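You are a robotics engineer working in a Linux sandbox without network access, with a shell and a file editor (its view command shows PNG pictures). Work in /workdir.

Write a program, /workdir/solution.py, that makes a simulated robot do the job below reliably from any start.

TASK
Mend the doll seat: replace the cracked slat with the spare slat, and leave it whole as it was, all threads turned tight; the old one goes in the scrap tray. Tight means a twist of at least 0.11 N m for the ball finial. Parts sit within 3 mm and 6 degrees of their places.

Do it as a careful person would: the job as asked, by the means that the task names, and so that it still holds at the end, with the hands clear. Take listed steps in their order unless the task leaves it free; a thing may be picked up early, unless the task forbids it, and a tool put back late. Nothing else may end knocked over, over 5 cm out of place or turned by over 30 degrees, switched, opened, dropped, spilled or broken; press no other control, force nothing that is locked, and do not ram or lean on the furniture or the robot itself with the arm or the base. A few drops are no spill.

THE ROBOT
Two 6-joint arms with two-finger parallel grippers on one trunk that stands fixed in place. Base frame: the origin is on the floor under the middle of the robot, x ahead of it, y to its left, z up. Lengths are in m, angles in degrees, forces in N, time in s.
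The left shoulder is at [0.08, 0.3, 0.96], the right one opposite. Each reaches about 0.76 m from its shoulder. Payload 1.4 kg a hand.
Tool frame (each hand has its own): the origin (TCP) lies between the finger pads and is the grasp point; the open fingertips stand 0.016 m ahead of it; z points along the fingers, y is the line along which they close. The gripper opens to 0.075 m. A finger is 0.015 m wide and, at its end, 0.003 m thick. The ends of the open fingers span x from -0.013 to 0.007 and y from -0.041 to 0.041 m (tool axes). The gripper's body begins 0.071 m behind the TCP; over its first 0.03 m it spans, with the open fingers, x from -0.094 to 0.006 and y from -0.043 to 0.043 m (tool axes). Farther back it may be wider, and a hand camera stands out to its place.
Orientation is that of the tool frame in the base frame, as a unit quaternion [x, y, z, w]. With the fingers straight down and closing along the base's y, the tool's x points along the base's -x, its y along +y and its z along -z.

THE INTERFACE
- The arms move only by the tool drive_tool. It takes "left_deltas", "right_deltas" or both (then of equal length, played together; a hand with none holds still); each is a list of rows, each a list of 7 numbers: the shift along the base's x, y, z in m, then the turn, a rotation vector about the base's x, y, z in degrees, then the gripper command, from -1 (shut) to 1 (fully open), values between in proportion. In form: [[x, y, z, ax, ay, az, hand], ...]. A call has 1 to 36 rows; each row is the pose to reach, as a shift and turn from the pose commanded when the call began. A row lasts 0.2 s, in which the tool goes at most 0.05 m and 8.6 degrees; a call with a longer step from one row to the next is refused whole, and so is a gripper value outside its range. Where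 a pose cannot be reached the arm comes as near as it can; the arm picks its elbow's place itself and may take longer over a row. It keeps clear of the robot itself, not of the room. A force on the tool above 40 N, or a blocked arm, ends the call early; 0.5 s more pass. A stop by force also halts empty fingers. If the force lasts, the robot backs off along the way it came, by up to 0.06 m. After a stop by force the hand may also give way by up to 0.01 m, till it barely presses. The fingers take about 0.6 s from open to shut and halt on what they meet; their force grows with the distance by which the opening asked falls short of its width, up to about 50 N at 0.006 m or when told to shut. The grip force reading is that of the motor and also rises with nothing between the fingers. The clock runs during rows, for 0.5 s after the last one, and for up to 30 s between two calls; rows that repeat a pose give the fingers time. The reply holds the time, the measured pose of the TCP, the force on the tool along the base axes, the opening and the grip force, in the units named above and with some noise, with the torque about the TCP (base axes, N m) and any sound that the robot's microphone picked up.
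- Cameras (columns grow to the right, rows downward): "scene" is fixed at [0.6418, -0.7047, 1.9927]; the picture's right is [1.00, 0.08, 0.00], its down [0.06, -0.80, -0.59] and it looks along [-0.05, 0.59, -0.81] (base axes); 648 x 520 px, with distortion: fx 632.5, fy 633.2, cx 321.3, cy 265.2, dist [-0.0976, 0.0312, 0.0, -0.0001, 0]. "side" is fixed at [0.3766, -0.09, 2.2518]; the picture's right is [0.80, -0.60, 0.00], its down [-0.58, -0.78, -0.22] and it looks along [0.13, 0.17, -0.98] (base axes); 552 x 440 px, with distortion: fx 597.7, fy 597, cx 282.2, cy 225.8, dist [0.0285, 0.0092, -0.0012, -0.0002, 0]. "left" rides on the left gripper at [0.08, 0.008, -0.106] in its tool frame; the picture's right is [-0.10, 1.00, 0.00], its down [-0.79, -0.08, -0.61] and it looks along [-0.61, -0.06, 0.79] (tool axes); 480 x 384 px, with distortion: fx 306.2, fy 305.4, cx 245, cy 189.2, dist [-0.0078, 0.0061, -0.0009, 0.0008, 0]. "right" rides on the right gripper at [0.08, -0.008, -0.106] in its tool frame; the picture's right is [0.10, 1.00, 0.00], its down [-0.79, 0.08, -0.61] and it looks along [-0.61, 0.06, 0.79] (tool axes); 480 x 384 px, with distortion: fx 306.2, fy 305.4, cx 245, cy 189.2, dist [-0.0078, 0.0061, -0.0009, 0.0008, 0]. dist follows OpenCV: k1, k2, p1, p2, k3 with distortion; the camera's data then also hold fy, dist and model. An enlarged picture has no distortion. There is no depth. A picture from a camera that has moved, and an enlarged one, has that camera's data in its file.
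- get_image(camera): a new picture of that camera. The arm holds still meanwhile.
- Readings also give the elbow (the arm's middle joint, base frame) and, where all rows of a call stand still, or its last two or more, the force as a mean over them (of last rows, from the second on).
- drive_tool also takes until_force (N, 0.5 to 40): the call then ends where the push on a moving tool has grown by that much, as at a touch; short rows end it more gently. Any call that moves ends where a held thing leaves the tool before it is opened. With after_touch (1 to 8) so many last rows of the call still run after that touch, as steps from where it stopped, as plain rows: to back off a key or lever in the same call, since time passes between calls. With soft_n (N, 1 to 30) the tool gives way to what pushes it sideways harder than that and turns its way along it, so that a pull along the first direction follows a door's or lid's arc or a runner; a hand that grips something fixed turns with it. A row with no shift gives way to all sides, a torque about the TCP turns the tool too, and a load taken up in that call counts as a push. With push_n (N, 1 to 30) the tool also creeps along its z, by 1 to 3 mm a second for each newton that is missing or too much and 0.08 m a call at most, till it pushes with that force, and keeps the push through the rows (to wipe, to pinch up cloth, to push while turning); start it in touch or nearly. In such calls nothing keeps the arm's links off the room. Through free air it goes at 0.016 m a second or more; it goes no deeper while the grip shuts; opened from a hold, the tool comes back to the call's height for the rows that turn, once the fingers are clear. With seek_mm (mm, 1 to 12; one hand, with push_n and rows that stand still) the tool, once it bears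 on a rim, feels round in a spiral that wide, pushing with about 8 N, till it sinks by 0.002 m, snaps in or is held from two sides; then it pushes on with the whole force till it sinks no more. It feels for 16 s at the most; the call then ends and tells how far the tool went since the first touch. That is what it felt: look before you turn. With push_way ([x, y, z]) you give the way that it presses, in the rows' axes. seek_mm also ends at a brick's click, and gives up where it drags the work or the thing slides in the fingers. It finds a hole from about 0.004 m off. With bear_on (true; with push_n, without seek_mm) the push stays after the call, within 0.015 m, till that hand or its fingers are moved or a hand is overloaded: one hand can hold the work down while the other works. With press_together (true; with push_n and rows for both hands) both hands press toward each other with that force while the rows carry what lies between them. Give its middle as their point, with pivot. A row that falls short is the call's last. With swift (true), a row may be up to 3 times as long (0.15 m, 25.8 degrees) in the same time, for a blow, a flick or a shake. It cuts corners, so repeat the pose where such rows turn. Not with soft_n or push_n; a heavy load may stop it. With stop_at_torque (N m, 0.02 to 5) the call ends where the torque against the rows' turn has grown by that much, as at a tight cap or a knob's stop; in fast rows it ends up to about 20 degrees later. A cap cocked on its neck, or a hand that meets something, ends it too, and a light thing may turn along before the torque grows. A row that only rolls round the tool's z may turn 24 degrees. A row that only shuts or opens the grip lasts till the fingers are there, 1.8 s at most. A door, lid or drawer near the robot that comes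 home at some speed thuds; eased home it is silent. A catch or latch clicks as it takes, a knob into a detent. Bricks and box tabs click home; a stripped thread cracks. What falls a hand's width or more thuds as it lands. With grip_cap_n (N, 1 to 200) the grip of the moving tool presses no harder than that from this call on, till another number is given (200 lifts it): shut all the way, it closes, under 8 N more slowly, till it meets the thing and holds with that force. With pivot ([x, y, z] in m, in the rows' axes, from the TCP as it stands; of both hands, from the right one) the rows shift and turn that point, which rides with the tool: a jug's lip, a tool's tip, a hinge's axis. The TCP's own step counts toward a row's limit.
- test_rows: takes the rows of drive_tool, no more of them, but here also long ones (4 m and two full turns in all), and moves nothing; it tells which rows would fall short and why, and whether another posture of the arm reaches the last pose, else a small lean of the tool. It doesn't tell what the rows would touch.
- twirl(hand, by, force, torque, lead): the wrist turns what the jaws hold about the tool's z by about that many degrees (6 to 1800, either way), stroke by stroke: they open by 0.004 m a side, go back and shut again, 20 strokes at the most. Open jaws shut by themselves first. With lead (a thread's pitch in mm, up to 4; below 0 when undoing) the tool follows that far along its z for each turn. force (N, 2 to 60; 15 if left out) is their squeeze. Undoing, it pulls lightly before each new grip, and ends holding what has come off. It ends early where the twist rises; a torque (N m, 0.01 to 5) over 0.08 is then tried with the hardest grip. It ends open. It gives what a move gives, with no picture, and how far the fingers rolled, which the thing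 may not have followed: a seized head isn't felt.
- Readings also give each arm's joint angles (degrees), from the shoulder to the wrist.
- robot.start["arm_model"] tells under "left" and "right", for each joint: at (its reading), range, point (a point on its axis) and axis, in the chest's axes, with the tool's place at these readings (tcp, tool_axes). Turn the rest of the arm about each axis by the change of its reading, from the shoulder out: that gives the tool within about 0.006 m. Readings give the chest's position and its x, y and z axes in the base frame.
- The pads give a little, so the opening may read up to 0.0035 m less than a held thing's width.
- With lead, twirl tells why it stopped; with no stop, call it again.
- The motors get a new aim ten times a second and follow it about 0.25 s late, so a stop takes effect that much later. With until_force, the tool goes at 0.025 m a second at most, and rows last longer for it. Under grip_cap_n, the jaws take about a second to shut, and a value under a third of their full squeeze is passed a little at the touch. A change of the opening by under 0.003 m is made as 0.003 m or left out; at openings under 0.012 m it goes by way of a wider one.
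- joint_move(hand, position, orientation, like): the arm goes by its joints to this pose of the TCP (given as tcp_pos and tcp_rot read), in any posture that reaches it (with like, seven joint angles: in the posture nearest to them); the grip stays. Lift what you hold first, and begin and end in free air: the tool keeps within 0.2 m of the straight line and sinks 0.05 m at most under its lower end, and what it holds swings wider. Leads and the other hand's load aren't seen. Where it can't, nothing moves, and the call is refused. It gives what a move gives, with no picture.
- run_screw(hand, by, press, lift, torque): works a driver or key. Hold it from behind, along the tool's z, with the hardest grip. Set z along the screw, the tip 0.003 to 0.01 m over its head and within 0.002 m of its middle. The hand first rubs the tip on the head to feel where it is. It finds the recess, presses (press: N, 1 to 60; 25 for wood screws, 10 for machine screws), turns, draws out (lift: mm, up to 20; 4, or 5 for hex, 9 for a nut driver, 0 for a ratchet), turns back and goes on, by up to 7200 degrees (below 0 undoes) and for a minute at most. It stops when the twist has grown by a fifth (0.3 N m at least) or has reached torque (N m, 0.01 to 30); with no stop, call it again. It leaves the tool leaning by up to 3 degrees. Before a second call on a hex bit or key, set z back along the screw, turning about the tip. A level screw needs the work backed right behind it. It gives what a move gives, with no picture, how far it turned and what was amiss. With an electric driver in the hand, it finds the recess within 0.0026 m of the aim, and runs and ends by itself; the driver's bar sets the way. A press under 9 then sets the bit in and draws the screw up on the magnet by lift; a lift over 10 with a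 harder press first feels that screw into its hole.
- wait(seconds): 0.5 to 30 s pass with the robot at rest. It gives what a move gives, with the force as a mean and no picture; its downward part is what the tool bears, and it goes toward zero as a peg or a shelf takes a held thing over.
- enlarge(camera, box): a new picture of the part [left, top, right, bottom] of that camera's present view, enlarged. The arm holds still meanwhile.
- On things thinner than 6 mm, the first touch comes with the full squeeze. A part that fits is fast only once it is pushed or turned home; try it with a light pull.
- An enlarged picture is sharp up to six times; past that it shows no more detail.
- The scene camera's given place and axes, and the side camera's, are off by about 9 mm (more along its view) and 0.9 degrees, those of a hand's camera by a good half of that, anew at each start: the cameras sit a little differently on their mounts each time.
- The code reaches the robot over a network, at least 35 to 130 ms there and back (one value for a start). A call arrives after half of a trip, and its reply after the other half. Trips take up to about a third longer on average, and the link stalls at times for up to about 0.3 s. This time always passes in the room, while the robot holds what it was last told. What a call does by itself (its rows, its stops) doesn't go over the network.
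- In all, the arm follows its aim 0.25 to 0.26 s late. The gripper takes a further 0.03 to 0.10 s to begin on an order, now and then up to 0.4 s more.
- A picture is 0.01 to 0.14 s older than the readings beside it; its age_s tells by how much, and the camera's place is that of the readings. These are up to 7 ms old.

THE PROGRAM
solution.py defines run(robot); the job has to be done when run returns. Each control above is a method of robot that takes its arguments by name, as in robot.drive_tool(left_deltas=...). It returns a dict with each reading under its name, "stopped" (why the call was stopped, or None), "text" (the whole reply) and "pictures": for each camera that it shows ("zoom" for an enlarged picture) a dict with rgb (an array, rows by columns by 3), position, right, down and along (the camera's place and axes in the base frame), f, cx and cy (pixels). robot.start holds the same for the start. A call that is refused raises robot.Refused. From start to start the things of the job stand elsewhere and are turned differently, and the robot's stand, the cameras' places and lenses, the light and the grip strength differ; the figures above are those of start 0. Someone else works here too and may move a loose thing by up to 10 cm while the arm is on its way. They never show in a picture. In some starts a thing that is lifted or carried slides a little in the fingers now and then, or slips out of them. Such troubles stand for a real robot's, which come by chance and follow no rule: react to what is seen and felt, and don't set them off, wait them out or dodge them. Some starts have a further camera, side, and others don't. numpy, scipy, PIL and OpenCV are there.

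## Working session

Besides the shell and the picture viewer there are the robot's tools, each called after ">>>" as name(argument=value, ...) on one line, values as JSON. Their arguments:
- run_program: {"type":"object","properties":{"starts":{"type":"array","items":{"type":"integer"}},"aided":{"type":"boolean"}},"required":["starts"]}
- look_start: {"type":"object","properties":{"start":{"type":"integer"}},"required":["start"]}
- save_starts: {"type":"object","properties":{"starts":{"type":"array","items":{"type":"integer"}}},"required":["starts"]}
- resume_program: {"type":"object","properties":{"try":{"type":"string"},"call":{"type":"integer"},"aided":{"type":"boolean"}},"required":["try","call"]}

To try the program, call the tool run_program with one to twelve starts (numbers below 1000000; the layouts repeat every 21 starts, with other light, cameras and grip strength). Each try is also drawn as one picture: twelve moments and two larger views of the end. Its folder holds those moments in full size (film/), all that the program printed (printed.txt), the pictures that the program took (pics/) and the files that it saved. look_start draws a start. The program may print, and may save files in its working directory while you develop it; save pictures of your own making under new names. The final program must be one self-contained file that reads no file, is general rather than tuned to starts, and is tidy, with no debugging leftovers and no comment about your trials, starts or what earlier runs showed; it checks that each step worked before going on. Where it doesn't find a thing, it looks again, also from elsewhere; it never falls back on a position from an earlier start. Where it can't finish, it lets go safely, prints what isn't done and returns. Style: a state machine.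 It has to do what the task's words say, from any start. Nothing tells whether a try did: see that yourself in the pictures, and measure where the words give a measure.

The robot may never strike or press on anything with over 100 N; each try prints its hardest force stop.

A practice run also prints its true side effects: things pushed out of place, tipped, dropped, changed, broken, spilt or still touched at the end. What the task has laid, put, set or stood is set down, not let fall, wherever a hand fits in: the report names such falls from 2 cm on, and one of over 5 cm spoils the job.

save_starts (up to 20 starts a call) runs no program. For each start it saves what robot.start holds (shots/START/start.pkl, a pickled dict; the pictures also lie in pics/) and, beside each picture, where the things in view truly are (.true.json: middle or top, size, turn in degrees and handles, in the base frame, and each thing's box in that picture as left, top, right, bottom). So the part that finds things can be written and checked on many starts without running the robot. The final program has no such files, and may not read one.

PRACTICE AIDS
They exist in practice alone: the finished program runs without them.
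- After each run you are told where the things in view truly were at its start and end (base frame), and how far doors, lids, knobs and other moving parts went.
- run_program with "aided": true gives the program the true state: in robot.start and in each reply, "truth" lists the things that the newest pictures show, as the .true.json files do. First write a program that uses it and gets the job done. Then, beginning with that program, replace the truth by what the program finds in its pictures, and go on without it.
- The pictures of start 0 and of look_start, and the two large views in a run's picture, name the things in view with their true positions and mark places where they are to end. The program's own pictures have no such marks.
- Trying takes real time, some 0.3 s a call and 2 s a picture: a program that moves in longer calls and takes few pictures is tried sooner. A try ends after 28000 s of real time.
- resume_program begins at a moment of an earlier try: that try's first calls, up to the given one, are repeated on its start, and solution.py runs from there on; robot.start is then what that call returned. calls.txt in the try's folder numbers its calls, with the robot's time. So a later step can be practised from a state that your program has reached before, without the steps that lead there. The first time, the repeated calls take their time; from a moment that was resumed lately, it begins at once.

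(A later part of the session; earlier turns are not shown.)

```bash
cd /workdir/dev; cat p5_scene.py
```

```text
# ---------------------------------------------------------------- the things on the table

PITCH, THREAD = 1.0 * MM, 6.1 * MM
BALL, BALL_RADIUS = np.array([0, 0, 0.0191]), 0.0119
STAND_TOP, RIDGE_TOP, PLATE_TOP, POST_TOP, STUD_TOP = 0.009, 0.021, 0.064, 0.166, 0.189
SEAT_TOP = TABLE + 0.211
SEAT_MIDDLE = np.array([0, -0.059, 0])
UPSIDE_DOWN = shift(z=0.034) @ turn(x=180)

SEATED, PARKED, HELD, SCRAPPED = "seated", "parked", "held", "scrapped"
STANDING, LYING = spread(2, 2, 0.2, 0.5, 0.2, 2), spread(2, 2, 2, 2, 2, 2)
GRIPPED, SLIDING = spread(1, 0.5, 1, 1, 1.5, 1), spread(2, 0.5, 2, 1, 3, 1)


def top_grips(*choices):
    """Grips on a bar's faces from either end, each given by mm back from the middle, mm up from the foot, and pitch."""
    return [turn(z=sense) @ shift(-back * MM, 0, up * MM) @ fingers_down(0, pitch)
            for back, up, pitch in choices for sense in (0, 180)]


def under_grips(*choices):
    """The like from below, for the hand that takes a bar over from the other."""
    return [turn(x=180) @ grip for grip in top_grips(*[(-ahead, -up, pitch) for ahead, up, pitch in choices])]


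def edge_grips(middle, thickness):
    """Grips across the edges of a bar that lies on its face; those with its foot to their right come first."""
    tips = shift(0, thickness / 2 - 4.5 * MM, middle) @ turn(x=90)
    return [turn(z=sense) @ tips @ fingers_down(yaw, pitch) @ shift(z=-0.0165)
            for yaw in (0, 180) for pitch in (0, 15, 30) for sense in (0, 180)]


def ball_grip(yaw, pitch, depth=0.009):
    """A grip on a finial with the fingertips this far past the middle of its ball."""
    return shift(*BALL) @ fingers_down(yaw, pitch) @ shift(0.001, 0, depth - 0.016)


@dataclass(eq=False)
class Kind:
    """What the parts of one sort have in common."""

    shape: list
    width: float            # between the pads, held by its faces
    girth: float            # the same, held by its edges
    lying: np.ndarray       # its pose on a surface when it has fallen over
    entry: float            # the height on the seat at which it engages
    reach: float            # from its middle to where it engages
    offsets: list = ()      # in mm, away from the camera and to its left: where to try in turn
    lead: np.ndarray = None     # how it is cocked on its way in
    grips: list = ()
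    under: list = ()
    edges: list = ()


SLATS = Kind(back_slat(), width=0.008, girth=0.0208, lying=shift(z=0.004) @ turn(x=90) @ shift(z=-0.017),
             entry=POST_TOP, reach=0.062,
             offsets=[(0, 0), (0, 0), (0, 0.5), (0, -0.5), (0, 0), (0, 0.9), (0, -0.9)],
             lead=shift(-1 * MM, 0, 3 * MM) @ turn(y=2.6),
             grips=top_grips((22, 29, 15), (16, 31, 20), (22, 32.5, 15), (16, 33, 20), (12, 33, 30), (20, 32, 0)),
             under=under_grips((35, 10, 20), (45, 10, 0), (-35, 10, 20)), edges=edge_grips(0.019, 0.008))
RAILS = Kind(top_rail(), width=0.022, girth=0.033, lying=shift(z=0.011) @ turn(x=90) @ shift(z=-0.0165),
             entry=STUD_TOP, reach=0.072,
             offsets=[(0, 0), (-1, 0), (1, 0), (0, 0.8), (0, -0.8), (0, 0), (-2, 0), (2, 0)], lead=np.eye(4),
             grips=top_grips((35, 19.5, 10), (35, 19.5, 20), (30, 19.5, 30)),
             under=under_grips((40, 0, 10), (50, 0, 0), (-40, 0, 20)), edges=edge_grips(0.0165, 0.022))
FINIALS = Kind(ball_finial(), width=0.0238, girth=0.0238, lying=shift(z=BALL_RADIUS) @ turn(y=77) @ shift(*-BALL),
               entry=STUD_TOP, reach=0.0)
END_GRIPS = top_grips((0, 32, 0), (-20, 32, 0), (-40, 32, 0), (-40, 33, -6), (-46, 32, -3), (-40, 33, -12),
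                      (-45, 33, -24), (-45, 33, -36))
SEAT_GRIPS = top_grips((2, 20, 10), (2, 20, 20), (2, 20, 0))


def upright(frame):
    return tilt(frame) < 30


def by_edges(grip):
    return abs(grip[2, 1]) > 0.7


class Missing(Trouble):
    """A thing is not where it was."""

    def __init__(self, thing, where="to be seen"):
        super().__init__(f"the {thing.name} is not {where}")
        self.thing = thing


class Thing(Body):
    """Something that stands on the table."""

    def __init__(self, name, shape, local, sigma=None):
        super().__init__(local, shape, sigma=sigma)
        self.name, self.status, self.known = name, PARKED, False


class Part(Thing):
    """A piece that comes off the seat."""

    def __init__(self, name, kind, home):
        super().__init__(name, kind.shape, home)
        self.kind, self.home = kind, home
        self.undone, self.tight = 0.0, True

    @property
    def homes(self):
        """Its place in the seat, one and the other way round."""
        return self.home, self.home @ turn(z=180)

    @property
    def at_home(self):
        return self.status == SEATED and abs(self.local[2, 3] - self.home[2, 3]) < 3 * MM

    @property
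    def grip(self):
        """The tool's pose on the part while it is held."""
        return inverse(self.local)

    def width(self, grip):
        return self.kind.girth if by_edges(grip) else self.kind.width

    def course(self, home):
        """The two ends of its way in or out, given the lower one."""
        return [home, raised(home, STUD_TOP - self.home[2, 3])]

    def hang(self, status, parent, sigma):
        """Leave the part where it is, but let it go with another body from now on."""
        self.status, self.known = status, True
        self.place(self.world if parent is None else inverse(parent.world) @ self.world, parent, sigma)


class Scene:
    """Where everything is, kept up to date from the hands' cameras."""

    def __init__(self, arms):
        self.arms = arms
        self.seat = Thing("seat", FRAME, on_table(0, 0), spread(3, 3, 0.1, 0.1, 0.1, 2))
        self.stand = Thing("slat stand", STAND, on_table(0, 0), spread(1, 1, 0.1, 0.1, 0.1, 0.5))
        self.tray = Thing("scrap tray", TRAY, on_table(0, 0), spread(3, 3, 0.1, 0.1, 0.1, 1.5))
        self.slats = [Part(f"{name} slat", SLATS, shift(z=PLATE_TOP + 0.034 * level))
                      for level, name in enumerate(("lowest", "middle", "top"))]
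        self.rail = Part("top rail", RAILS, shift(z=POST_TOP))
        self.finials = [Part(f"{name} finial", FINIALS, shift(x, 0, 0.180))
                        for name, x in (("right", -0.072), ("left", 0.072))]
        for part in (*self.slats, self.rail, *self.finials):
            self.put_home(part)
        self.spare = Part("spare slat", SLATS, self.slats[0].home)
        self.parts = [*self.slats, self.rail, *self.finials, self.spare]
        self.work_place = None
        self.leeway = 0.0       # how much of the generous room that is kept round the forearm may be given up

    @property
    def things(self):
        """Everything whose place is known, but for what has been scrapped."""
        return [thing for thing in (self.seat, self.stand, self.tray, *self.parts)
                if (self.seat if thing.status == SEATED else thing).known and thing.status != SCRAPPED]

    @property
    def lost(self):
        return [thing for thing in (self.stand, self.seat, self.tray, *self.parts) if not thing.known]

    def group(self, root):
        return [root] + [part for part in self.parts if part.parent is root]

    def held(self, arm):
        return [part for part in self.parts if part.parent is arm.body]

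    def on_seat(self, part):
        return inverse(self.seat.world) @ part.world

    def engaged(self, part):
        """Whether the part is in its grooves or on its studs."""
        frame = self.on_seat(part)
        inline = np.linalg.norm(frame[:2, 3] - part.home[:2, 3]) < 8 * MM and upright(frame)
        return inline and -5 * MM < frame[2, 3] - part.home[2, 3] and frame[2, 3] < STUD_TOP + 3 * MM

    def put_home(self, part, height=None):
        """Note that the part is in the seat: in its place, or at this height over it."""
        part.status, part.known = SEATED, True
        local = part.home if height is None else raised(part.home, height - part.home[2, 3])
        rise = 2.0 if part.kind is FINIALS else 0.5
        part.place(local, self.seat, spread(0.3, 0.3, rise, 0.3, 0.3, 0.3))

    def put_aside(self, part):
        """Note that the part stands or lies where it is."""
        frame = part.world
        x, y = carry(inverse(self.stand.world), frame[:3, 3])[:2]
        level = on_table(*frame[:2, 3], heading(frame)) @ shift(z=STAND_TOP * (abs(x) < 0.11 and abs(y) < 0.14))
        stands = upright(frame) and abs(frame[2, 3] - level[2, 3]) < 0.012
        if stands:
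            part.place(level)
        elif part.kind is FINIALS and not upright(frame):
            axis = turn(z=np.arctan2(frame[1, 2], frame[0, 2]) / DEG) @ turn(y=tilt(frame))
            part.place(shift(*carry(frame, BALL)) @ axis @ shift(*-BALL))
        part.hang(PARKED, None, STANDING if stands else LYING)

    def lose(self, thing):
        """Note that the thing has to be looked for."""
        if thing.status == HELD:
            thing.hang(PARKED, None, LYING)
        thing.known = False

    def clearance(self, tool, opening, load=(), ignore=()):
        """The gap that the hand at this pose, with its (part, grip) load, leaves to everything else."""
        pieces = hand_bodies(tool, opening)
        lowest = min(carry(piece.world, solid.points)[:, 2].min() for piece in pieces for solid in piece.shape)
        skipped = [part for part, _ in load] + list(ignore)
        pieces += [Body(inverse(grip), part.shape, pieces[0]) for part, grip in load]
        others = [thing for thing in self.things if thing not in skipped]
        return min(0.04 if lowest > TABLE - 2 * MM else lowest - TABLE, clearance(pieces, [Body(np.eye(4), TRUNK), *others]),
                   clearance([Body(tool, FOREARM)], others) + self.leeway)

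    # ---- keeping track

    @staticmethod
    def best_fit(trials, bodies, target, enough=2.0, rate=None):
        """Run trials, each of which sets up and gives a fit, and keep the one that suits the target best."""
        before, best = [(body, body.local) for body in bodies], None
        for trial in trials:
            for body, local in before:
                body.local = local
            fit = trial()
            found, expected = fit.support(*target)
            score = rate(found, expected) if rate else fit.score(target) + 0.3 * fit.score()
            if best is None or score > best[0]:
                best = score, fit, found, expected, [body.local for body in bodies]
            if found >= enough * expected and best[1] is fit:
                break
        for body, local in zip(bodies, best[4]):
            body.local = local
        return best[1:4]

    def look(self, arm, target, details=(), blur=8.0, loose=None):
        """Fit the hand and the things to a new picture, and to enlargements round (body, point, zoom) details.

        A loose part is one that may have swivelled between the pads."""
        shot, things, hand = arm.shoot(), self.things, arm.body
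        for other in self.arms:
            other.body.sigma = None
        hand.place(arm.tool, sigma=arm.uncertainty())
        for thing in things:
            if thing.status == PARKED:
                thing.expected = thing.local
        views, bodies = [shot.view(hand)], things + [hand]
        for other in self.arms:
            views[0].screens += [] if other is arm else hand_bodies(other.tool, other.opening)
        before = [body.local for body in bodies]

        def trial(x, y, width):
            hand.local = hand.expected @ shift(x, y)
            return Fit(views, things, width)

        def swivel(gripped, angle):
            loose.place(shift(z=0.008) @ turn(y=angle) @ shift(z=-0.008) @ gripped, hand, SLIDING)
            return Fit(views, things, 5.0)

        starts = [(0, 0, blur), (0, 0, 4.0), (0, 0, 24.0)]
        starts += [(0.012 * x, 0.012 * y, 10.0) for x, y in ((0, 1), (0, -1), (1, 0), (-1, 0))]
        fit, found, expected = self.best_fit([partial(trial, *start) for start in starts], bodies,
                                             self.group(target), 0.75)
        if expected >= 12 and found < 0.45 * expected:
            show(fit, self, arm)  # dev
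            for body, local in zip(bodies, before):
                body.local = local
            raise Missing(target)
        if loose:
            self.best_fit([partial(swivel, loose.local, angle) for angle in (0, 6, -6, 12, -12, 20, -20)], bodies, [loose])
            loose.expected = loose.local
        if details:
            boxes = [views[0].box(carry(body.world, point), zoom) for body, point, zoom in details]
            fit = Fit(views + [arm.shoot(box).view(hand) for box in boxes], things, 5.0)
        arm.believe(hand.world, shot.angles)
        show(fit, self, arm)  # dev
        return fit

    def apart(self, part, fit):
        """The held part's pose on the seat by these pictures, allowing that the seat may have been lifted along."""
        seat, hand = self.seat, part.parent
        before = [(body, body.local, body.sigma) for body in (*self.group(seat), hand, part)]
        seat.place(seat.local, sigma=spread(6, 6, 6, 4, 4, 3))
        hand.sigma = None
        Fit(fit.views, self.group(seat) + [part], 10.0)
        result = self.on_seat(part)
        for body, local, sigma in before:
            body.local, body.sigma = local, sigma
        return result

    # ---- searching

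    def views(self, shots):
        """These pictures, each hung on a tool of its own that carries what the hand holds."""
        views = [shot.view(shot.tool()) for shot in shots]
        for shot, view in zip(shots, views):
            view.screens += [Body(part.local, part.shape, view.camera.parent) for part in self.held(shot.arm)]
        return views

    def resting(self):
        return [thing for thing in self.things if thing.status != HELD]

    def fits_in(self, part, frame):
        """Whether nothing else takes up the room that the part would need in this pose."""
        others = [other for other in self.resting() if other is not part] + [Body(self.seat.world, UNDER_SEAT)]
        lowest = min(carry(frame, solid.points)[:, 2].min() for solid in part.shape)
        return lowest > TABLE - 6 * MM and clearance([Body(frame, part.shape)], others) > -4 * MM

    def settle(self, root, views, options, sigma, least, share):
        """Try a thing at these (pose, view) options; gives the best fit, if enough of the thing's edges show in it."""
        group, usual, small = self.group(root), root.sigma, root in self.parts
        shown = group + self.resting()
        bodies = shown + [view.camera.parent for view in views]
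        before = [body.local for body in bodies]

        def trial(frame, view):
            root.place(frame, sigma=sigma)
            fit = Fit([view], shown, 8.0 if small else 16.0)
            if not small:
                return fit
            return Fit([other for other in views if other is view or other.shows(root.world[:3, 3])], shown, 9.0)

        def rate(found, expected):
            return found - 0.7 * expected if found >= least and self.fits_in(root, root.world) else -np.inf

        trials = [partial(trial, *option) for option in options]
        fit, found, expected = self.best_fit(trials, bodies, group, rate=rate if small else None)
        note("find", root.name, found, expected, len(fit.views), (root.world[:3, 3] * 1e3).round(), round(tilt(root.world)), round(heading(root.world)))  # dev
        root.known = found >= max(least, share * expected) and (not small or self.fits_in(root, root.world))
        if not root.known:
            for body, local in zip(bodies, before):
                body.local = local
        root.place(root.local, sigma=usual)
        return fit if root.known else None

    def likely(self, root, views, rests, count):
        """The (pose, view) options that suit the colours best, for a thing that rests like one of these frames."""
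        options, others, last = [], self.resting(), root.local
        for root.local in rests:
            options += [(*guess, view) for view in views for guess in guesses(view, root, self.group(root), others, 3)]
        root.local = last
        taken = Body(self.seat.world, UNDER_SEAT if self.seat.known else ())
        options = [option for option in options if clearance([Body(option[1], root.shape)], [taken]) > -6 * MM]
        return [option[1:] for option in sorted(options, key=lambda option: -option[0])[:count]]

    def find(self, thing, shots):
        """Search these pictures for the seat, the stand or the tray; tells whether it is there."""
        views = self.views(shots)
        options = self.likely(thing, views, [on_table(0, 0)], 8)
        fit = self.settle(thing, views, options, spread(25, 25, 0.1, 0.1, 0.1, 12), 50, 0.6)
        if fit:
            shot = shots[views.index(fit.views[0])]
            shot.arm.believe(fit.views[0].camera.parent.world, shot.angles)
        return thing.known

    def find_part(self, part, shots):
        """Search these pictures for a part that is back in the seat, or stands or lies somewhere."""
        views = self.views(shots)
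        if self.find_in_seat(part, views):
            return True
        if part.kind is FINIALS:
            options = self.ball_options(views)
        else:
            floors = [on_table(0, 0) @ shift(z=height) for height in (0, STAND_TOP, RIDGE_TOP, PLATE_TOP)]
            options = self.likely(part, views, floors[:2], 4)
            options += self.likely(part, views, [floor @ part.kind.lying for floor in floors[:1] + floors[2:]], 8)
        if options and self.settle(part, views, options, spread(8, 8, 8, 8, 8, 8), 20, 0.65):
            self.put_aside(part)
        return part.known

    def find_in_seat(self, part, views):
        if any(other.status == SEATED and other.home is part.home for other in self.parts):
            return False
        home = self.seat.world @ part.home
        rises = [THREAD, THREAD / 3] if part.kind is FINIALS else [0, part.kind.entry - part.home[2, 3]]
        nearest = min(views, key=lambda view: np.linalg.norm(view.project(home[:3, 3]) - view.middle))
        options = [(raised(home, rise), nearest) for rise in rises]
        if self.settle(part, views, options, spread(1, 1, 4, 1, 2, 1), 20, 0.7):
            self.put_home(part, max(part.home[2, 3], self.on_seat(part)[2, 3]))
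            if part.kind is FINIALS:
                part.undone, part.tight = min(part.local[2, 3] - part.home[2, 3], THREAD), False
        return part.known

    def ball_options(self, views):
        """(pose, view) options for a finial that stands or lies where these pictures show something round."""
        balls = [(*guess, view) for view in views for floor in (STAND_TOP / 2, PLATE_TOP)
                 for guess in ball_guesses(view, self.resting(), BALL_RADIUS, TABLE + floor + BALL_RADIUS, 2)]
        rests = [np.eye(4)] + [turn(z=yaw) @ pose(matrix=FINIALS.lying[:3, :3]) for yaw in range(0, 360, 60)]
        return [(shift(*ball) @ rest @ shift(*-BALL), view)
                for _, ball, view in sorted(balls, key=lambda ball: -ball[0])[:4] for rest in rests]

    def adjust(self, shots, blur):
        """Make the arms' errors and the places of the large things agree with all these pictures."""
        roots, sightings = [thing for thing in (self.seat, self.stand, self.tray) if thing.known], []
        for shot in shots:
            tool, before = shot.tool(), [(thing, thing.local) for thing in self.things]
            fit = Fit([shot.view(tool)], self.things, blur)
            for root in roots:
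                found, expected = fit.support(*self.group(root))
                if found >= max(40, 0.65 * expected):
                    sightings.append((shot, root, inverse(root.world) @ tool.world))
            for thing, local in before:
                thing.local = local
        arms, frames = list(dict.fromkeys(shot.arm for shot in shots)), [root.local for root in roots]

        def misfit(values):
            errors, moves = values[:9 * len(arms)].reshape(-1, 9), values[9 * len(arms):].reshape(-1, 3)
            for arm, error in zip(arms, errors):
                error = arm.likely_errors @ error
                arm.error, arm.offset = error[:6], error[6:]
            for root, frame, (x, y, yaw) in zip(roots, frames, moves):
                root.local = frame @ shift(0.03 * x, 0.03 * y) @ turn(z=6 * yaw)
            return np.concatenate([values] + [gap(shot.arm.forward(shot.angles)[0], root.world @ tool)
                                              / spread(3, 3, 3, 0.6, 0.6, 0.6) for shot, root, tool in sightings])

        unknowns = np.zeros(9 * len(arms) + 3 * len(roots))
        result = least_squares(misfit, unknowns, loss="soft_l1", f_scale=2, max_nfev=12)
        misfit(result.x)
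        covariance = np.linalg.inv(result.jac.T @ result.jac)
        for at, arm in zip(range(0, 99, 9), arms):
            arm.doubt = arm.likely_errors @ covariance[at:at + 9, at:at + 9] @ arm.likely_errors.T
        note("adjust", len(sightings), round(result.cost, 1))  # dev
```

```bash
cd /workdir/dev; sed -n 1,350p p6_work.py
```

```text
# ---------------------------------------------------------------- working with one hand

TIGHT, THREAD_RATE = 0.21, 0.013    # the twist aimed for, in N m, and its rise for each degree
HARD, GENTLE = 50, 20               # the usual grip, and the one for a thread that runs freely, in N
PRESS = 20                          # the push that keeps the seat from turning along, in N
EASY = 10                           # degrees left to the joints' limits that count as ample
MARGIN = 0.018                      # how much wider than a part the fingers open


def azimuth(arm, position):
    out = position - arm.chain.points[0]
    return np.arctan2(out[1], out[0]) / DEG


def likely_stud(spots, depths, slant):
    """Where a stud most likely is, by how deep its tip came into the mouth of a finial that landed at these spots."""
    x, y = np.meshgrid(np.arange(-5, 6, 0.1), np.arange(-1, 1.05, 0.1))
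    cost = (x / slant - 0.4) ** 2 / 0.7 ** 2 + y ** 2 / 0.25 ** 2
    for spot, depth in zip(spots / MM, depths / MM):
        off = np.hypot(x - spot[0], y - spot[1])
        cost += np.minimum((depth - np.clip(1.2 - 0.65 * off, 0, 1)) ** 2 / 0.35 ** 2, 4) + 3 * np.exp(-4 * off ** 2)
    return np.array([x.flat[cost.argmin()], y.flat[cost.argmin()]]) * MM


class Stroke:
    """A turn of the hand about the upright through the ball between its fingers, as far as the arm can go."""

    def __init__(self, arm, ball, angle, pull):
        grasp = arm.tool
        centre = carry(grasp, carry(inverse(grasp), ball) * [1, 0, 1])
        self.arm, self.sense, self.done = arm, np.sign(angle), 0.0
        self.angles, self.path = [0.0], [arm.joints()]
        for part in np.linspace(0, 1, int(abs(angle) / 2.5) + 2)[1:]:
            axis = shift(*centre + part * (pull + [0, 0, PITCH * angle / 360])) @ turn(z=part * angle)
            angles = arm.angles_for(axis @ shift(*-centre) @ grasp, self.path[-1])
            if arm.chain.room(angles) < 0.5:
                break
            self.angles.append(part * abs(angle))
            self.path.append(angles)
        if self.angles[-1] < abs(angle) / 4:
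            raise Trouble(f"the {arm.side} arm has no room to turn")

    @property
    def finished(self):
        return abs(self.done) >= self.angles[-1]

    def advance(self, angle, press, ease=False):
        """Turn on by so many degrees at the most while pressing down; gives the twist felt."""
        begin = abs(self.done)
        end = min(begin + abs(angle), self.angles[-1])
        marks = np.linspace(begin, end, int((end - begin) / 7.4) + 2)
        path = np.transpose([np.interp(marks, self.angles, joint) for joint in np.transpose(self.path)])
        self.arm.bear(path, press, ease)
        self.done = self.sense * end
        return self.arm.reading("moment")[2]


class Worker:
    """What one hand can do with the parts, checked by its camera."""

    def __init__(self, arm, scene, rest):
        self.arm, self.scene, self.rest_view = arm, scene, rest
        self.focus = None

    @property
    def load(self):
        """The part in this hand, if any."""
        return next(iter(self.scene.held(self.arm)), None)

    def has_slipped(self):
        return self.load is not None and self.arm.opening < 0.35 * self.load.width(self.load.grip)

    def look(self, *details, blur=8.0, loose=None):
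        if self.has_slipped():
            raise Trouble(f"the {self.load.name} has slipped out of the fingers")
        return self.scene.look(self.arm, self.focus, details, blur, loose)

    def tool_for(self, body, goal):
        """The tool pose that takes this body, which goes with the hand, to the goal."""
        return goal @ inverse(body.world) @ self.arm.body.world

    # ---- getting about

    def leaned(self, tool, floor=0.0):
        """This pose, leaned outward till the arm reaches it and lifted till the fingers and their load clear a floor."""
        arm, load = self.arm, self.load
        out = turn(z=azimuth(arm, tool[:3, 3]))
        inward = np.sign(wrap(heading(out) - heading(tool) - 180))
        hanging = [np.array([[0, 0, 0.02], [-0.095, 0, -0.055], [0.106, 0, -0.097]])]
        hanging = np.concatenate(hanging + [carry(load.local, solid.points) for solid in (load.shape if load else ())])
        for yaw, lean in product((0, 10, 25), range(0, 60, 3)):
            frame = out @ turn(y=-lean) @ inverse(out) @ turn(z=inward * yaw) @ pose(matrix=tool[:3, :3])
            frame[:3, 3] = *tool[:2, 3], max(tool[2, 3], floor - carry(frame, hanging)[:, 2].min())
            if arm.room(frame) > 3:
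                return frame
        raise Trouble(f"the {arm.side} arm cannot reach {tool[:3, 3].round(3)}")

    def aloft(self, tool):
        """A pose over this one, clear of the trunk, from which the hand and its load pass over the seat."""
        out = (tool[:3, 3] - self.arm.chain.points[0]) * [1, 1, 0]
        return self.leaned(shift(*out * max(0.0, 0.23 / np.linalg.norm(out) - 1)) @ tool, SEAT_TOP + 0.025)

    def fly(self, goal):
        """Go up, and across by the joints to a pose over the goal."""
        arm = self.arm
        path = arm.plan([self.aloft(arm.tool)], 0.12)
        over = arm.angles_for(self.aloft(goal))
        count = int(np.abs(over - path[-1]).max() / (6 * DEG)) + 1
        arm.go(path + list(np.linspace(path[-1], over, count + 1)[1:]))
        arm.anchor()

    def travel(self, goal, focus):
        """Come down to a pose that follows what the camera sees of the focus."""
        self.focus = focus
        self.fly(goal())
        self.look(blur=16.0)
        self.arm.move(self.leaned(goal()), speed=0.12)
        self.look(blur=12.0)

    def take_up(self, bearing, distance, height, yaw):
        """Go to a pose given round the shoulder."""
        self.fly(shift(*self.arm.chain.points[0][:2], height) @ turn(z=bearing) @ shift(distance) @ fingers_down(yaw))

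    def rest(self):
        self.take_up(*self.rest_view)

    def tour(self, views):
        """A picture from each of these poses."""
        shots = []
        for view in views:
            self.take_up(*view)
            shots.append(self.arm.shoot())
        return shots

    def align(self, body, goal, tolerance, reach=0.0, details=(), rise=1.5 * MM):
        """Bring the hand, or the part in it, to a pose that follows what the camera sees."""
        arm = self.arm
        for _ in range(14):
            miss = gap(body.world, goal())
            off, lean = np.linalg.norm(miss[:2]) + reach * abs(miss[5]), np.linalg.norm(miss[3:5]) / DEG
            note("align", mmdeg(miss))  # dev
            if off < tolerance and abs(miss[2]) < rise and lean < 2.0:
                return
            if off > 5 * MM or abs(miss[2]) > max(rise, 4 * MM) or lean > 2.0:
                arm.move(self.tool_for(body, goal()), speed=0.04)
            elif tilt(arm.tool) < 130:
                arm.nudge(arm.plan([self.tool_for(body, goal())], 1.0)[-1] - arm.joints())
            else:
                arm.nudge(self.wrist_step(body, miss * [1, 1, 1, 0, 0, reach > 0], abs(miss[2]) > 0.7 * rise))
            self.look(*details, blur=5.0)
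        if np.linalg.norm(gap(body.world, goal())[:3]) > tolerance + rise + 3 * MM:
            raise Trouble(f"the {arm.side} hand does not get where it should")

    def swing(self, body, drop):
        """The shift to the side that sinking by this much will take back."""
        way = self.arm.jacobian(body.world[:3, 3])[:3, 1]
        return shift(*way[:2] / way[2] * drop)

    def wrist_step(self, body, miss, with_shoulder=False):
        """The change of the wrist's joints that makes good a small miss in place and heading; the shoulder mends height."""
        rows, joints = ([0, 1, 2, 5], [1, 3, 4, 5]) if with_shoulder else ([0, 1, 5], [3, 4, 5])
        change = np.zeros(6)
        change[joints] = np.linalg.solve(self.arm.jacobian(body.world[:3, 3])[np.ix_(rows, joints)], miss[rows])
        return change / max(1.0, np.abs(change).max() / (5 * DEG))

    # ---- choosing grips and places

    def reach(self, grip, frames):
        """Degrees left to the joints' limits where the hand holds something in these poses by this grip."""
        return min(self.arm.room(raised(frame @ grip, rise)) for frame in frames for rise in (0, 0.012))

    def suits(self, part, grip, frames):
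        """Whether the hand reaches the part in these poses by this grip without touching anything else."""
        return self.reach(grip, frames) > 3 and all(
            self.scene.clearance(frame @ grip, part.width(grip) + MARGIN, ignore=[part]) > 2 * MM for frame in frames)

    def lifts(self, part, grip, frame):
        """Whether this grip takes the part off the table at this pose."""
        if not self.suits(part, grip, [frame, raised(frame, 0.03)]):
            return False
        try:
            return self.arm.permits([self.leaned(raised(frame @ grip, rise)) for rise in (0.2, 0.1, 0.05, 0)])
        except Trouble:
            return False

    def seat_grips(self, part, home):
        """The grips that take the part between this place in the seat and the seat's top, the easy ones first."""
        frames = part.course(self.scene.seat.world @ home)
        grips = [grip for grip in part.kind.grips if self.suits(part, grip, frames)]
        return sorted(grips, key=lambda grip: -min(EASY, self.reach(grip, frames)))

    def table_grips(self, part, frame):
        """Grips for the part in this pose on the table: those that serve for what comes next, and makeshifts."""
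        if part.kind is not FINIALS:
            if upright(frame):
                return [grip for home in part.homes for grip in self.seat_grips(part, home)], END_GRIPS
            return part.kind.edges[:6], part.kind.edges[6:]
        if upright(frame):
            out = azimuth(self.arm, frame[:3, 3]) - heading(frame)
            return [[ball_grip(out + yaw, pitch) for yaw in (0, 30, -30, 60, -60, 90, -90)]
                    for pitch in (self.sweep(part)[0], 0)]
        return [[ball_grip(yaw, sense * pitch, 0.005) for pitch in pitches for yaw, sense in ((0, 1), (180, -1))]
                for pitches in ((34, 40, 45), (60, 77, 95, 110))]

    def home_for(self, part):
        """The place in the seat, one or the other way round, to which the hand can take the part that it holds."""
        seat, homes = self.scene.seat.world, part.homes
        if part.kind is FINIALS:
            pitch, _, yaw = self.sweep(part)
            if abs(np.arcsin(-part.grip[2, 0]) / DEG - pitch) > 15:
                return None
            homes = [part.home @ turn(z=yaw - back + 180 - heading(seat) - heading(part.grip)) for back in (0, 10, 25)]
        return next((home for home in homes if self.suits(part, part.grip, part.course(seat @ home))), None)

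    def places(self, part):
        """Poses in which the part in the hand could be set aside, the better ones first."""
        stand = self.scene.stand.world
        if part.kind is FINIALS:
            rims = [(x, y, STAND_TOP) for x in (0.093, -0.093) for y in (0.09, 0.025, -0.09)]
            spots = [(x, y, 0) for y in (0.29, 0.245, 0.2) for x in (0.1, 0.03, -0.04, 0.16)]
            rims, spots = ([shift(*spot) @ turn(z=azimuth(self.arm, spot)) for spot in carry(stand, group)]
                           for group in (rims, spots))
            facing = turn(z=180 - heading(part.grip))
            standing = [spot @ turn(z=yaw) @ facing
                        for spot in rims * bool(tilt(part.grip) > 165) + spots for yaw in (0, 30, -30, 60, -60)]
            rolled = turn(z=90 - np.arctan2(part.grip[1, 1], part.grip[0, 1]) / DEG)
            lying = [spot @ turn(z=yaw) @ part.kind.lying @ turn(z=sense) @ rolled
                     for spot in spots for yaw in (180, 120, -120, 90, -90) for sense in (0, 180)]
            return standing + lying if tilt(part.grip) > 130 else lying
        lanes = [(x, y, 0) for y in (0.245, 0.2, 0.16) for x in (0.04, 0, 0.08)]
        if by_edges(part.grip):
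            lanes += [(x, y, 0) for y in (0.3, 0.22, 0.1) for x in (0.04, 0.2)]
            return [stand @ shift(*lane) @ turn(z=yaw) @ part.kind.lying @ turn(z=sense)
                    for lane in lanes for yaw in (0, 180, 30, 210) for sense in (0, 180)]
        lanes += [(x, y, STAND_TOP) for y in (0.127, -0.127) for x in (0, -0.02, 0.02)] + [(0.04, 0.29, 0)]
        return [stand @ shift(*lane) @ turn(z=sense) for lane in lanes for sense in (0, 180)]

    def free_places(self, part):
        """The places, roomy ones first, where the hand sets down its part and takes it again by a grip that serves."""
        scene = self.scene
        others = [thing for thing in scene.things if thing.status == PARKED and thing is not scene.stand]

        def cramped(place):
            hand = hand_bodies(place @ part.grip, part.width(part.grip) + MARGIN) + [Body(place @ part.grip, FOREARM)]
            return -int(clearance(hand + [Body(place, part.shape)], [scene.seat], 0.03) / 0.0149)

        for place in sorted(self.places(part), key=cramped):
            if (clearance([Body(place, part.shape)], others) > 0.012 and self.lifts(part, part.grip, place)
                    and any(self.lifts(part, grip, place) for grip in self.table_grips(part, place)[0])):
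                yield place

    def work_place(self):
        """Where the seat should stand for the work: where it is, unless the arm hardly gets over it there."""
        scene, seat = self.scene, self.scene.seat.world
        middle = shift(*carry(seat, SEAT_MIDDLE))
        inward = turn(z=azimuth(self.arm, seat[:3, 3]))[:3, 0]

        def ease(place):
            if clearance([Body(place, FRAME)], [scene.stand, scene.tray]) < 0.015 and place is not seat:
                return -90.0
            return min(EASY, *(max(self.reach(grip, part.course(place @ part.home)) for grip in part.kind.grips[:4])
                               for part in (scene.rail, scene.slats[0])))

        steps = [(0.02, 0), (0.02, 10), (0.03, 18), (0.06, 18), (0.1, 18)]
        return max([seat] + [shift(*-way * inward) @ middle @ turn(z=yaw) @ inverse(middle) @ seat
                             for way, angle in steps for yaw in (angle, -angle)], key=ease)

    # ---- taking and setting down

    def close_on(self, part, grip):
        """Grip the part where it is."""
        arm = self.arm
        arm.set_opening(part.width(grip) + MARGIN)
        self.travel(lambda: raised(part.world @ grip, 0.03), part.parent or part)
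        self.align(arm.body, lambda: self.leaned(raised(part.world @ grip, 0.025)), 3 * MM, rise=8 * MM)
        arm.move(part.world @ grip, speed=0.05)
        self.look()
        self.align(arm.body, lambda: part.world @ grip, 1.0 * MM, 0.03)
        if by_edges(grip):
            arm.touch_down()
        self.clasp(part, grip)
        self.look()

    def clasp(self, part, grip, force=HARD):
        if abs(self.arm.close(force) - part.width(grip) + 1.5 * MM) > 3.5 * MM:
            raise Missing(part, "between the fingers")

    def take(self, part, grip):
        self.close_on(part, grip)
        self.hold(part)

    def hold(self, part):
        part.hang(HELD, self.arm.body, GRIPPED)

    def measure(self, part):
        """Look closely at how the part lies in the fingers."""
        self.hold(part)
        self.look(*self.details(part), loose=None if part.kind is FINIALS else part)
        self.hold(part)

    @staticmethod
    def details(part):
        if part.kind is FINIALS:
            return [(part, (0, 0, 0.004), 4)]
        return [(part, (end * part.kind.reach, 0, 0.008), 3) for end in (-1, 1)]

    def draw_out(self, part):
        """Lift the part in the hand straight off the seat."""
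        scene, arm = self.scene, self.arm
        height = scene.on_seat(part)[2, 3]
        home = max(part.homes, key=lambda frame: frame[:3, 0] @ scene.on_seat(part)[:3, 0])
        if part.kind is FINIALS:
            home = part.home @ turn(z=heading(scene.on_seat(part)))
        while height < STUD_TOP + 3 * MM:
            step = min(0.04, STUD_TOP + 10 * MM - height)
            arm.move(self.tool_for(part, scene.seat.world @ raised(home, height + step - home[2, 3])), speed=0.03)
            rise = scene.apart(part, self.look(blur=12.0))[2, 3] - height
            note("out", round(rise * 1e3, 1), mmdeg(gap(home, scene.on_seat(part)))); tr(arm.link, part.name[-4:], "frame")  # dev
            if rise < step / 4:
                raise Trouble(f"the {part.name} does not come out")
            height += rise

    def lift(self):
        """Lift the part in the hand off the table."""
        self.arm.move(raised(self.arm.tool, 0.03), speed=0.04)
        self.look()

    def set_down(self, part, place):
        """Put the part in the hand at this place and let go of it."""
        arm, stand = self.arm, self.scene.stand
        local = inverse(stand.world) @ place
        drop, tolerance = (0.007, 2.5 * MM) if local[2, 3] > 0.005 else (0.018, 7 * MM)

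        def poised():
            return self.swing(part, min(part.world[2, 3] - place[2, 3], drop + 2 * MM)) @ stand.world @ raised(local, drop)

        self.travel(lambda: self.tool_for(part, stand.world @ raised(local, 0.03)), stand)
        self.measure(part)
        arm.move(self.tool_for(part, poised()), speed=0.03)
        self.look()
        self.align(part, poised, tolerance, part.kind.reach, rise=12 * MM)
        arm.touch_down()
        self.look()
        note("down", mmdeg(gap(stand.world @ local, part.world))); tr(arm.link, part.name[-4:])  # dev
        arm.believe(raised(arm.tool, place[2, 3] - part.world[2, 3]), arm.joints())
        arm.body.place(arm.tool)
        self.let_go(part, self.scene.put_aside)
```

```bash
cd /workdir/dev; sed -n 351,700p p6_work.py
```

```text
    def let_go(self, part, settle):
        """Open, rise off the part and see that it stays."""
        arm = self.arm
        arm.set_opening(arm.opening + MARGIN + 1.5 * MM)
        settle(part)
        self.focus = part.parent or part
        arm.move(self.leaned(raised(arm.tool, 0.03)), speed=0.06)
        self.look()

    def lower_and_open(self, part):
        """Put the part down beside the stand, or in the tray, by touch alone."""
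        arm, scene = self.arm, self.scene
        spot = carry(scene.stand.world, [0, 0.2, 0]) if arm.side == "left" else scene.tray.world[:3, 3]
        above = pose(spot, (turn(z=azimuth(arm, spot) + 180 - heading(arm.tool)) @ arm.tool)[:3, :3])
        self.fly(above)
        arm.move(self.leaned(above, TABLE + 0.045), speed=0.05)
        arm.touch_down(12)
        arm.set_opening(arm.opening + MARGIN)
        scene.lose(part)

    def lay_in_tray(self, slat):
        """Set the slat in the hand down in the tray, whichever way up it is held."""
        arm, scene, tray = self.arm, self.scene, self.scene.tray
        rests = np.eye(4), UPSIDE_DOWN, slat.kind.lying, slat.kind.lying @ turn(z=180)
        rest = max(rests, key=lambda frame: tilt(frame @ slat.grip))

        def tool(place, height):
            return self.leaned(self.tool_for(slat, tray.world @ place), TABLE + height)

        def room(place):
            try:
                space = scene.clearance(tool(place, 0.016), slat.width(slat.grip) + MARGIN, [(slat, slat.grip)])
            except Trouble:
                return -1.0
            return space - 0.1 * np.linalg.norm(place[:2, 3])

        out = turn(z=azimuth(arm, tray.world[:3, 3]) - heading(tray.world))
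        spots = product((0, 0.02), (-0.015, 0, 0.015), (-105, -90, -75, -30, 0, 30, 75, 90, 105, 150, 180, 210))
        place = max((out @ shift(-back, side) @ turn(z=yaw) @ rest for back, side, yaw in spots), key=room)
        note("tray place", mmdeg(gap(rest, place)), room(place))  # dev
        self.travel(lambda: tool(place, 0.05), tray)
        self.measure(slat)
        arm.move(tool(place, 0.012), speed=0.04)
        arm.touch_down()
        self.look()
        tr(arm.link, "crack")  # dev
        x, y, z = carry(inverse(tray.world) @ slat.world, [0, 0, 0.017])
        if abs(x) > 0.06 or abs(y) > 0.05 or z > 0.04:
            raise Trouble(f"the {slat.name} is not down in the tray")
        arm.set_opening(arm.opening + MARGIN + 4 * MM)
        slat.hang(SCRAPPED, None, None)
        arm.move(arm.tool @ shift(z=-0.015), self.leaned(raised(arm.tool @ shift(z=-0.03), 0.05)), speed=0.05)

    def take_over(self, part, grip):
        """Grip the part that the other hand holds out."""
        arm, self.focus = self.arm, part
        arm.set_opening(part.width(grip) + 2 * MARGIN)
        self.fly(part.world @ grip @ shift(z=-0.08))
        self.look(blur=24.0)
        for distance in (0.04, 0.0):
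            arm.move(part.world @ grip @ shift(z=-distance), speed=0.05)
            self.look()
        self.align(arm.body, lambda: part.world @ grip, 3 * MM, rise=2.5 * MM)
        self.clasp(part, grip)
        self.look()
        self.hold(part)

    def withdraw(self):
        """Open the empty hand a little more, back it off whatever it is near and take it to its rest."""
        arm = self.arm
        arm.set_opening(arm.opening + MARGIN * (1.0 if tilt(arm.tool) > 130 else 1.8))
        arm.move(self.leaned(arm.tool @ shift(z=-0.06)), speed=0.06)
        self.rest()

    def slide_seat(self, place):
        """Take the seat by its top rail and slide it to this place."""
        arm, scene, rail = self.arm, self.scene, self.scene.rail
        frames = [rail.world, place @ rail.home]
        grips = [grip for grip in SEAT_GRIPS if self.suits(rail, grip, frames[:1])]
        if not grips:
            raise Trouble("the seat is out of reach")
        self.close_on(rail, max(grips, key=lambda grip: min(EASY, self.reach(grip, frames))))
        riding = inverse(arm.tool) @ scene.seat.world
        arm.move(raised(place @ inverse(riding), 1 * MM), speed=0.02)
        arm.relax()
        now = arm.tool @ riding
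        scene.seat.place(on_table(*now[:2, 3], heading(now)), sigma=scene.seat.sigma)
        self.let_go(rail, scene.put_home)
        tr(arm.link, "frame")  # dev

    # ---- looking the seat over

    def face_seat(self, choice):
        """Look at the seat's back from one of the sides that the arm reaches; gives the fit with an enlargement."""
        arm, seat = self.arm, self.scene.seat
        middle = shift(*carry(seat.world, [0, 0, 0.118]))
        tools = [middle @ fingers_down(heading(seat.world) + side + askew, 25) @ shift(0.017, 0, -0.15)
                 for askew in (0, -20, 20, -35, 35) for side in (-90, 90)]
        tools = [tool for tool in tools if arm.room(tool) > 8] or tools
        self.focus = seat
        self.fly(tools[choice % len(tools)])
        self.look(blur=16.0)
        return self.look((seat, (0, 0, 0.118), 2.5))

    # ---- putting parts into the seat

    def enter(self, part, home):
        """Start the bar in the hand into its grooves or on to its studs."""
        arm, scene, kind = self.arm, self.scene, part.kind
        away = turn(z=180 * (part.grip[0, 0] > 0))
        clear = STUD_TOP - kind.entry + 0.007

        def over(height, cocked=np.eye(4)):
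            frame = raised(home, kind.entry + height - home[2, 3])
            return scene.seat.world @ frame @ away @ cocked @ inverse(away)

        def ends():
            """How high over the entry the part's two ends are."""
            return carry(inverse(over(0)) @ part.world, [(-kind.reach, 0, 0), (kind.reach, 0, 0)])[:, 2]

        def poised(x, y):
            return self.swing(part, ends().min()) @ over(0.003, shift(x * MM, y * MM) @ kind.lead)

        self.travel(lambda: self.tool_for(part, over(clear + 0.007)), scene.seat)
        self.measure(part)
        for offset in kind.offsets:
            self.align(part, lambda: over(clear), 1.5 * MM, kind.reach, rise=3 * MM)
            arm.move(self.tool_for(part, over(0.004, kind.lead)), speed=0.02)
            self.measure(part)
            self.align(part, partial(poised, *offset), 0.3 * MM, kind.reach, self.details(part))
            push = np.zeros(6)
            if kind is SLATS:
                arm.sink(ends().min() + 4.5 * MM)
                self.measure(part)
                note("half", mmdeg(gap(over(0), part.world)), ends() * 1e3); tr(arm.link, part.name[-4:], "frame")  # dev
                push = self.wrist_step(part, np.r_[(part.world @ away)[:3, 0] * 5 * MM, 0, 0, 0])
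            arm.sink(ends().max() + 7 * MM, push)
            self.measure(part)
            note("sunk", offset, mmdeg(gap(np.eye(4), inverse(over(0) @ away) @ part.world @ away)), ends() * 1e3); tr(arm.link, part.name[-4:], "frame")  # dev
            if ends().max() < -3.5 * MM:
                return
            arm.move(raised(arm.tool, 0.008), speed=0.02)
            arm.move(self.tool_for(part, over(clear)), speed=0.02)
            self.measure(part)
        raise Trouble(f"the {part.name} does not go in")

    def perch(self, finial, home):
        """Set the finial on its stud: each time that it lands on the stud's tip, see how far off it is and hop over."""
        arm, scene, landings, sights = self.arm, self.scene, [], []
        away = turn(z=heading(finial.grip) + 180)

        def over(height):
            return scene.seat.world @ raised(home, STUD_TOP + height - home[2, 3]) @ away

        def poised():
            return self.swing(finial, 0.007) @ over(0.008) @ shift(0, 2 * MM) @ inverse(away)

        self.travel(lambda: self.tool_for(finial, raised(poised(), 0.008)), scene.seat)
        self.measure(finial)
        self.align(finial, poised, 1.2 * MM, rise=2.5 * MM)
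        for _ in range(18):
            arm.touch_down()
            self.measure(finial)
            eye, foot = carry(inverse(over(0)), [carry(arm.body.world, arm.mount[:3, 3]), finial.world[:3, 3]])
            slant = (foot - eye)[:2] / (eye - foot)[2]
            landings.append(arm.joints())
            sights.append(foot[:2] + slant * foot[2])
            levels = np.array([carry(arm.forward(angles)[0], finial.local[:3, 3])[2] for angles in landings])
            depths = np.maximum(np.percentile(levels, 80) - levels, 0)
            spots = sights + depths[:, None] * slant
            aim = likely_stud(spots, depths, slant[0])
            note("PECK", foot * 1e3, "spot", spots[-1] * 1e3, "cot %.2f drop %.2f" % (slant[0], 1e3 * depths[-1]), "next", aim * 1e3); tr(arm.link, "finial", "frame")  # dev
            caught = len(sights) > 2 and np.ptp(sights[-3:], axis=0).max() < 0.5 * MM and sights[-1][0] < -2 * MM * slant[0]
            if abs(foot[1]) < 1.2 * MM and (caught or depths[-1] > 1.8 * MM):
                return
            arm.nudge(np.eye(6)[1] * 4.5 * MM / arm.jacobian(finial.world[:3, 3])[2, 1])
            arm.nudge(self.wrist_step(finial, np.r_[over(0)[:3, :2] @ (aim - spots[-1]), 0, 0, 0]))
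        raise Trouble(f"the {finial.name} does not go on its stud")

    def slide_home(self, part, home):
        """Lower the entered part to its place and let go of it."""
        arm, scene = self.arm, self.scene
        height = scene.on_seat(part)[2, 3] - home[2, 3]
        while height > 7 * MM:
            step = min(0.03, height - 2 * MM)
            arm.move(self.tool_for(part, scene.seat.world @ raised(home, height - step)), speed=0.03)
            self.look(blur=10.0)
            note("home", mmdeg(gap(home, scene.on_seat(part)))); tr(arm.link, part.name[-4:], "frame")  # dev
            height, before = scene.on_seat(part)[2, 3] - home[2, 3], height
            if before - height < step / 4:
                raise Trouble(f"the {part.name} sticks on its way down")
        arm.touch_down()
        self.look()
        note("home", mmdeg(gap(home, scene.on_seat(part)))); tr(arm.link, part.name[-4:], "frame")  # dev
        if scene.on_seat(part)[2, 3] - home[2, 3] > 8 * MM:
            raise Trouble(f"the {part.name} sticks short of its place")
        self.let_go(part, scene.put_home)

    # ---- threads

    def sweep(self, finial):
        """The pitch of the hand that gives the longest stroke round this finial, with the stroke's two headings."""
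        arm, seat, best = self.arm, self.scene.seat.world, None
        frames = [shift(*raised(seat @ finial.home, rise)[:3, 3]) for rise in (0, 0.018)]
        middle = azimuth(arm, frames[0][:3, 3])
        for pitch in (0, 10, 20, 30, 36):
            half = 0
            while half < 85 and all(arm.at_ease(frame @ ball_grip(middle + side * (half + 5), pitch))
                                    for frame in frames for side in (-1, 0, 1)):
                half += 5
            if best is None or half > best[0] + 5:
                best = half, pitch
            if half >= 80:
                break
        return best[1], middle - best[0], middle + best[0]

    def surround(self, finial, sense):
        """Bring the open fingers about the ball, ready for a stroke in this sense; gives the stroke's angle."""
        arm, scene = self.arm, self.scene
        pitch, *ends = self.sweep(finial)
        if ends[1] - ends[0] < 30:
            raise Trouble(f"the {finial.name} is out of reach")
        yaw = ends[0] if sense > 0 else ends[1]

        def round_ball(angle):
            return shift(*finial.world[:3, 3]) @ ball_grip(angle, pitch)

        if np.linalg.norm(arm.tool[:3, 3] - carry(finial.world, BALL)) > 0.02:
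            arm.set_opening(0.04)
            self.travel(lambda: raised(round_ball(yaw), 0.03), scene.seat)
        else:
            arm.set_opening(0.037)
            out = azimuth(arm, finial.world[:3, 3])
            now = out + wrap(heading(arm.tool) + 180 - out)
            arm.move(*map(round_ball, np.linspace(now, yaw, int(abs(now - yaw) / 7.4) + 2)[1:]))
            self.look()
        self.align(arm.body, lambda: round_ball(yaw), 2.0 * MM, rise=3.0 * MM)
        note("height", round(finial.local[2, 3] * 1e3, 2), round(finial.undone * 1e3, 2), pitch, round(ends[1] - ends[0])); tr(arm.link, "finial", "frame")  # dev
        return sense * (ends[1] - ends[0])

    def stroke(self, finial, angle, force):
        """Grip the finial for a turn, which also draws the seat back if it has wandered."""
        self.clasp(finial, np.eye(4), force)
        pull = (carry(self.scene.work_place, finial.home[:3, 3]) - finial.world[:3, 3]) * [1, 1, 0]
        length = np.clip(np.linalg.norm(pull) - 1 * MM, 0, (6 if 1 * MM < finial.undone < THREAD - 1.5 * MM else 3) * MM)
        length *= finial.undone > 0.3 * MM
        return Stroke(self.arm, carry(finial.world, BALL), angle, pull * length / (np.linalg.norm(pull) + 1e-9))

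    def turned(self, finial, angle):
        """Book a turn of the finial along its thread."""
        finial.undone += PITCH * angle / 360
        lowest = finial.home[2, 3]
        self.scene.put_home(finial, np.clip(finial.local[2, 3] + PITCH * angle / 360, lowest, lowest + THREAD))

    def unscrew(self, finial):
        """Turn the finial off its stud; ends with it in the hand."""
        for _ in range(100):
            angle = self.surround(finial, 1)
            still_on = 360 * (THREAD - 0.22 * MM - finial.undone) / PITCH
            if 15 < still_on < angle < still_on + 100:
                angle = still_on
            stroke = self.stroke(finial, angle, HARD if finial.tight else GENTLE)
            if finial.tight:
                stroke.advance(0.5, PRESS)
                stroke.advance(20, PRESS)
                finial.tight = False
            stroke.advance(angle, 2, ease=True)
            self.turned(finial, stroke.done)
            if finial.undone > THREAD - 0.5 * MM and self.comes_off(finial):
                return self.clasp(finial, finial.grip)
            finial.tight = finial.undone > THREAD + 0.2 * MM
            if finial.undone > 1.7 * THREAD:
                break
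        finial.undone = THREAD / 2
        raise Trouble(f"the {finial.name} does not come off")

    def comes_off(self, finial):
        """Whether the gripped finial is off its thread; if it may be, a small lift shows whether the seat stays behind."""
        arm, scene, lowest = self.arm, self.scene, finial.home[2, 3]
        self.look()
        before, begin = finial.local[2, 3], arm.tool
        for _ in range(2):
            self.measure(finial)
        seen = scene.on_seat(finial)[2, 3] - lowest
        note("seen", round(finial.undone * 1e3, 2), mmdeg(gap(finial.home, scene.on_seat(finial)))[:3]); tr(arm.link, "finial", "frame")  # dev
        if finial.undone > THREAD - 0.18 * MM or seen > THREAD + 2.2 * MM:
            arm.move(raised(arm.tool, 0.008), speed=0.02)
            height = scene.apart(finial, self.look(*self.details(finial), blur=12.0))[2, 3] - lowest
            note("lift", round(height * 1e3, 1)); tr(arm.link, "finial", "frame")  # dev
            if height > min(seen + 3 * MM, THREAD + 5 * MM):
                return True
            arm.move(begin, speed=0.02)
        scene.put_home(finial, before)
        return False

    def start_thread(self, finial):
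        """Give the entered finial its first turn before the fingers leave it."""
        self.scene.put_home(finial, finial.home[2, 3] + THREAD)
        finial.undone = THREAD
        _, *ends = self.sweep(finial)
        stroke = self.stroke(finial, ends[0] - ends[1], GENTLE)
        stroke.advance(ends[1] - ends[0], 4, ease=True)
        self.turned(finial, stroke.done)

    def screw(self, finial):
        """Turn the finial down its stud till it is tight, and leave it."""
        while finial.undone > 1.0 * MM:
            angle = max(self.surround(finial, -1), -360 * (finial.undone - 0.9 * MM) / PITCH)
            stroke = self.stroke(finial, angle, GENTLE)
            stroke.advance(angle, 4, ease=True)
            self.turned(finial, stroke.done)
        angles, idle = self.idle_twist(finial)
        while not finial.tight:
            if finial.undone < -4 * MM:
                raise Trouble(f"the {finial.name} does not get tight")
            stroke, felt = self.stroke(finial, self.surround(finial, -1), HARD), [0.0]
            while not stroke.finished and not finial.tight:
                twist = stroke.advance(np.clip((TIGHT - felt[-1]) / THREAD_RATE * 0.7, 2.5, 12), PRESS)
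                felt.append(twist - np.interp(-stroke.done, angles, idle))
                finial.tight = min(felt[-2:]) > 0.85 * TIGHT and felt[-1] > TIGHT
            note("felt", round(stroke.done), np.array(felt[1:]))  # dev
            self.arm.relax()
            self.turned(finial, stroke.done)
        self.let_go(finial, self.scene.put_home)
        tr(self.arm.link, "finial", "frame")  # dev

    def idle_twist(self, finial):
        """What the wrist's own friction reads along a stroke with open fingers, by angle."""
        angle = self.surround(finial, -1)
        stroke, readings = Stroke(self.arm, carry(finial.world, BALL), angle, np.zeros(3)), []
        while not stroke.finished:
            twist = stroke.advance(12, 0)
            readings.append((-stroke.done, twist))
        note("idle", np.array(readings)[:, 1])  # dev
        return np.transpose(readings)
```

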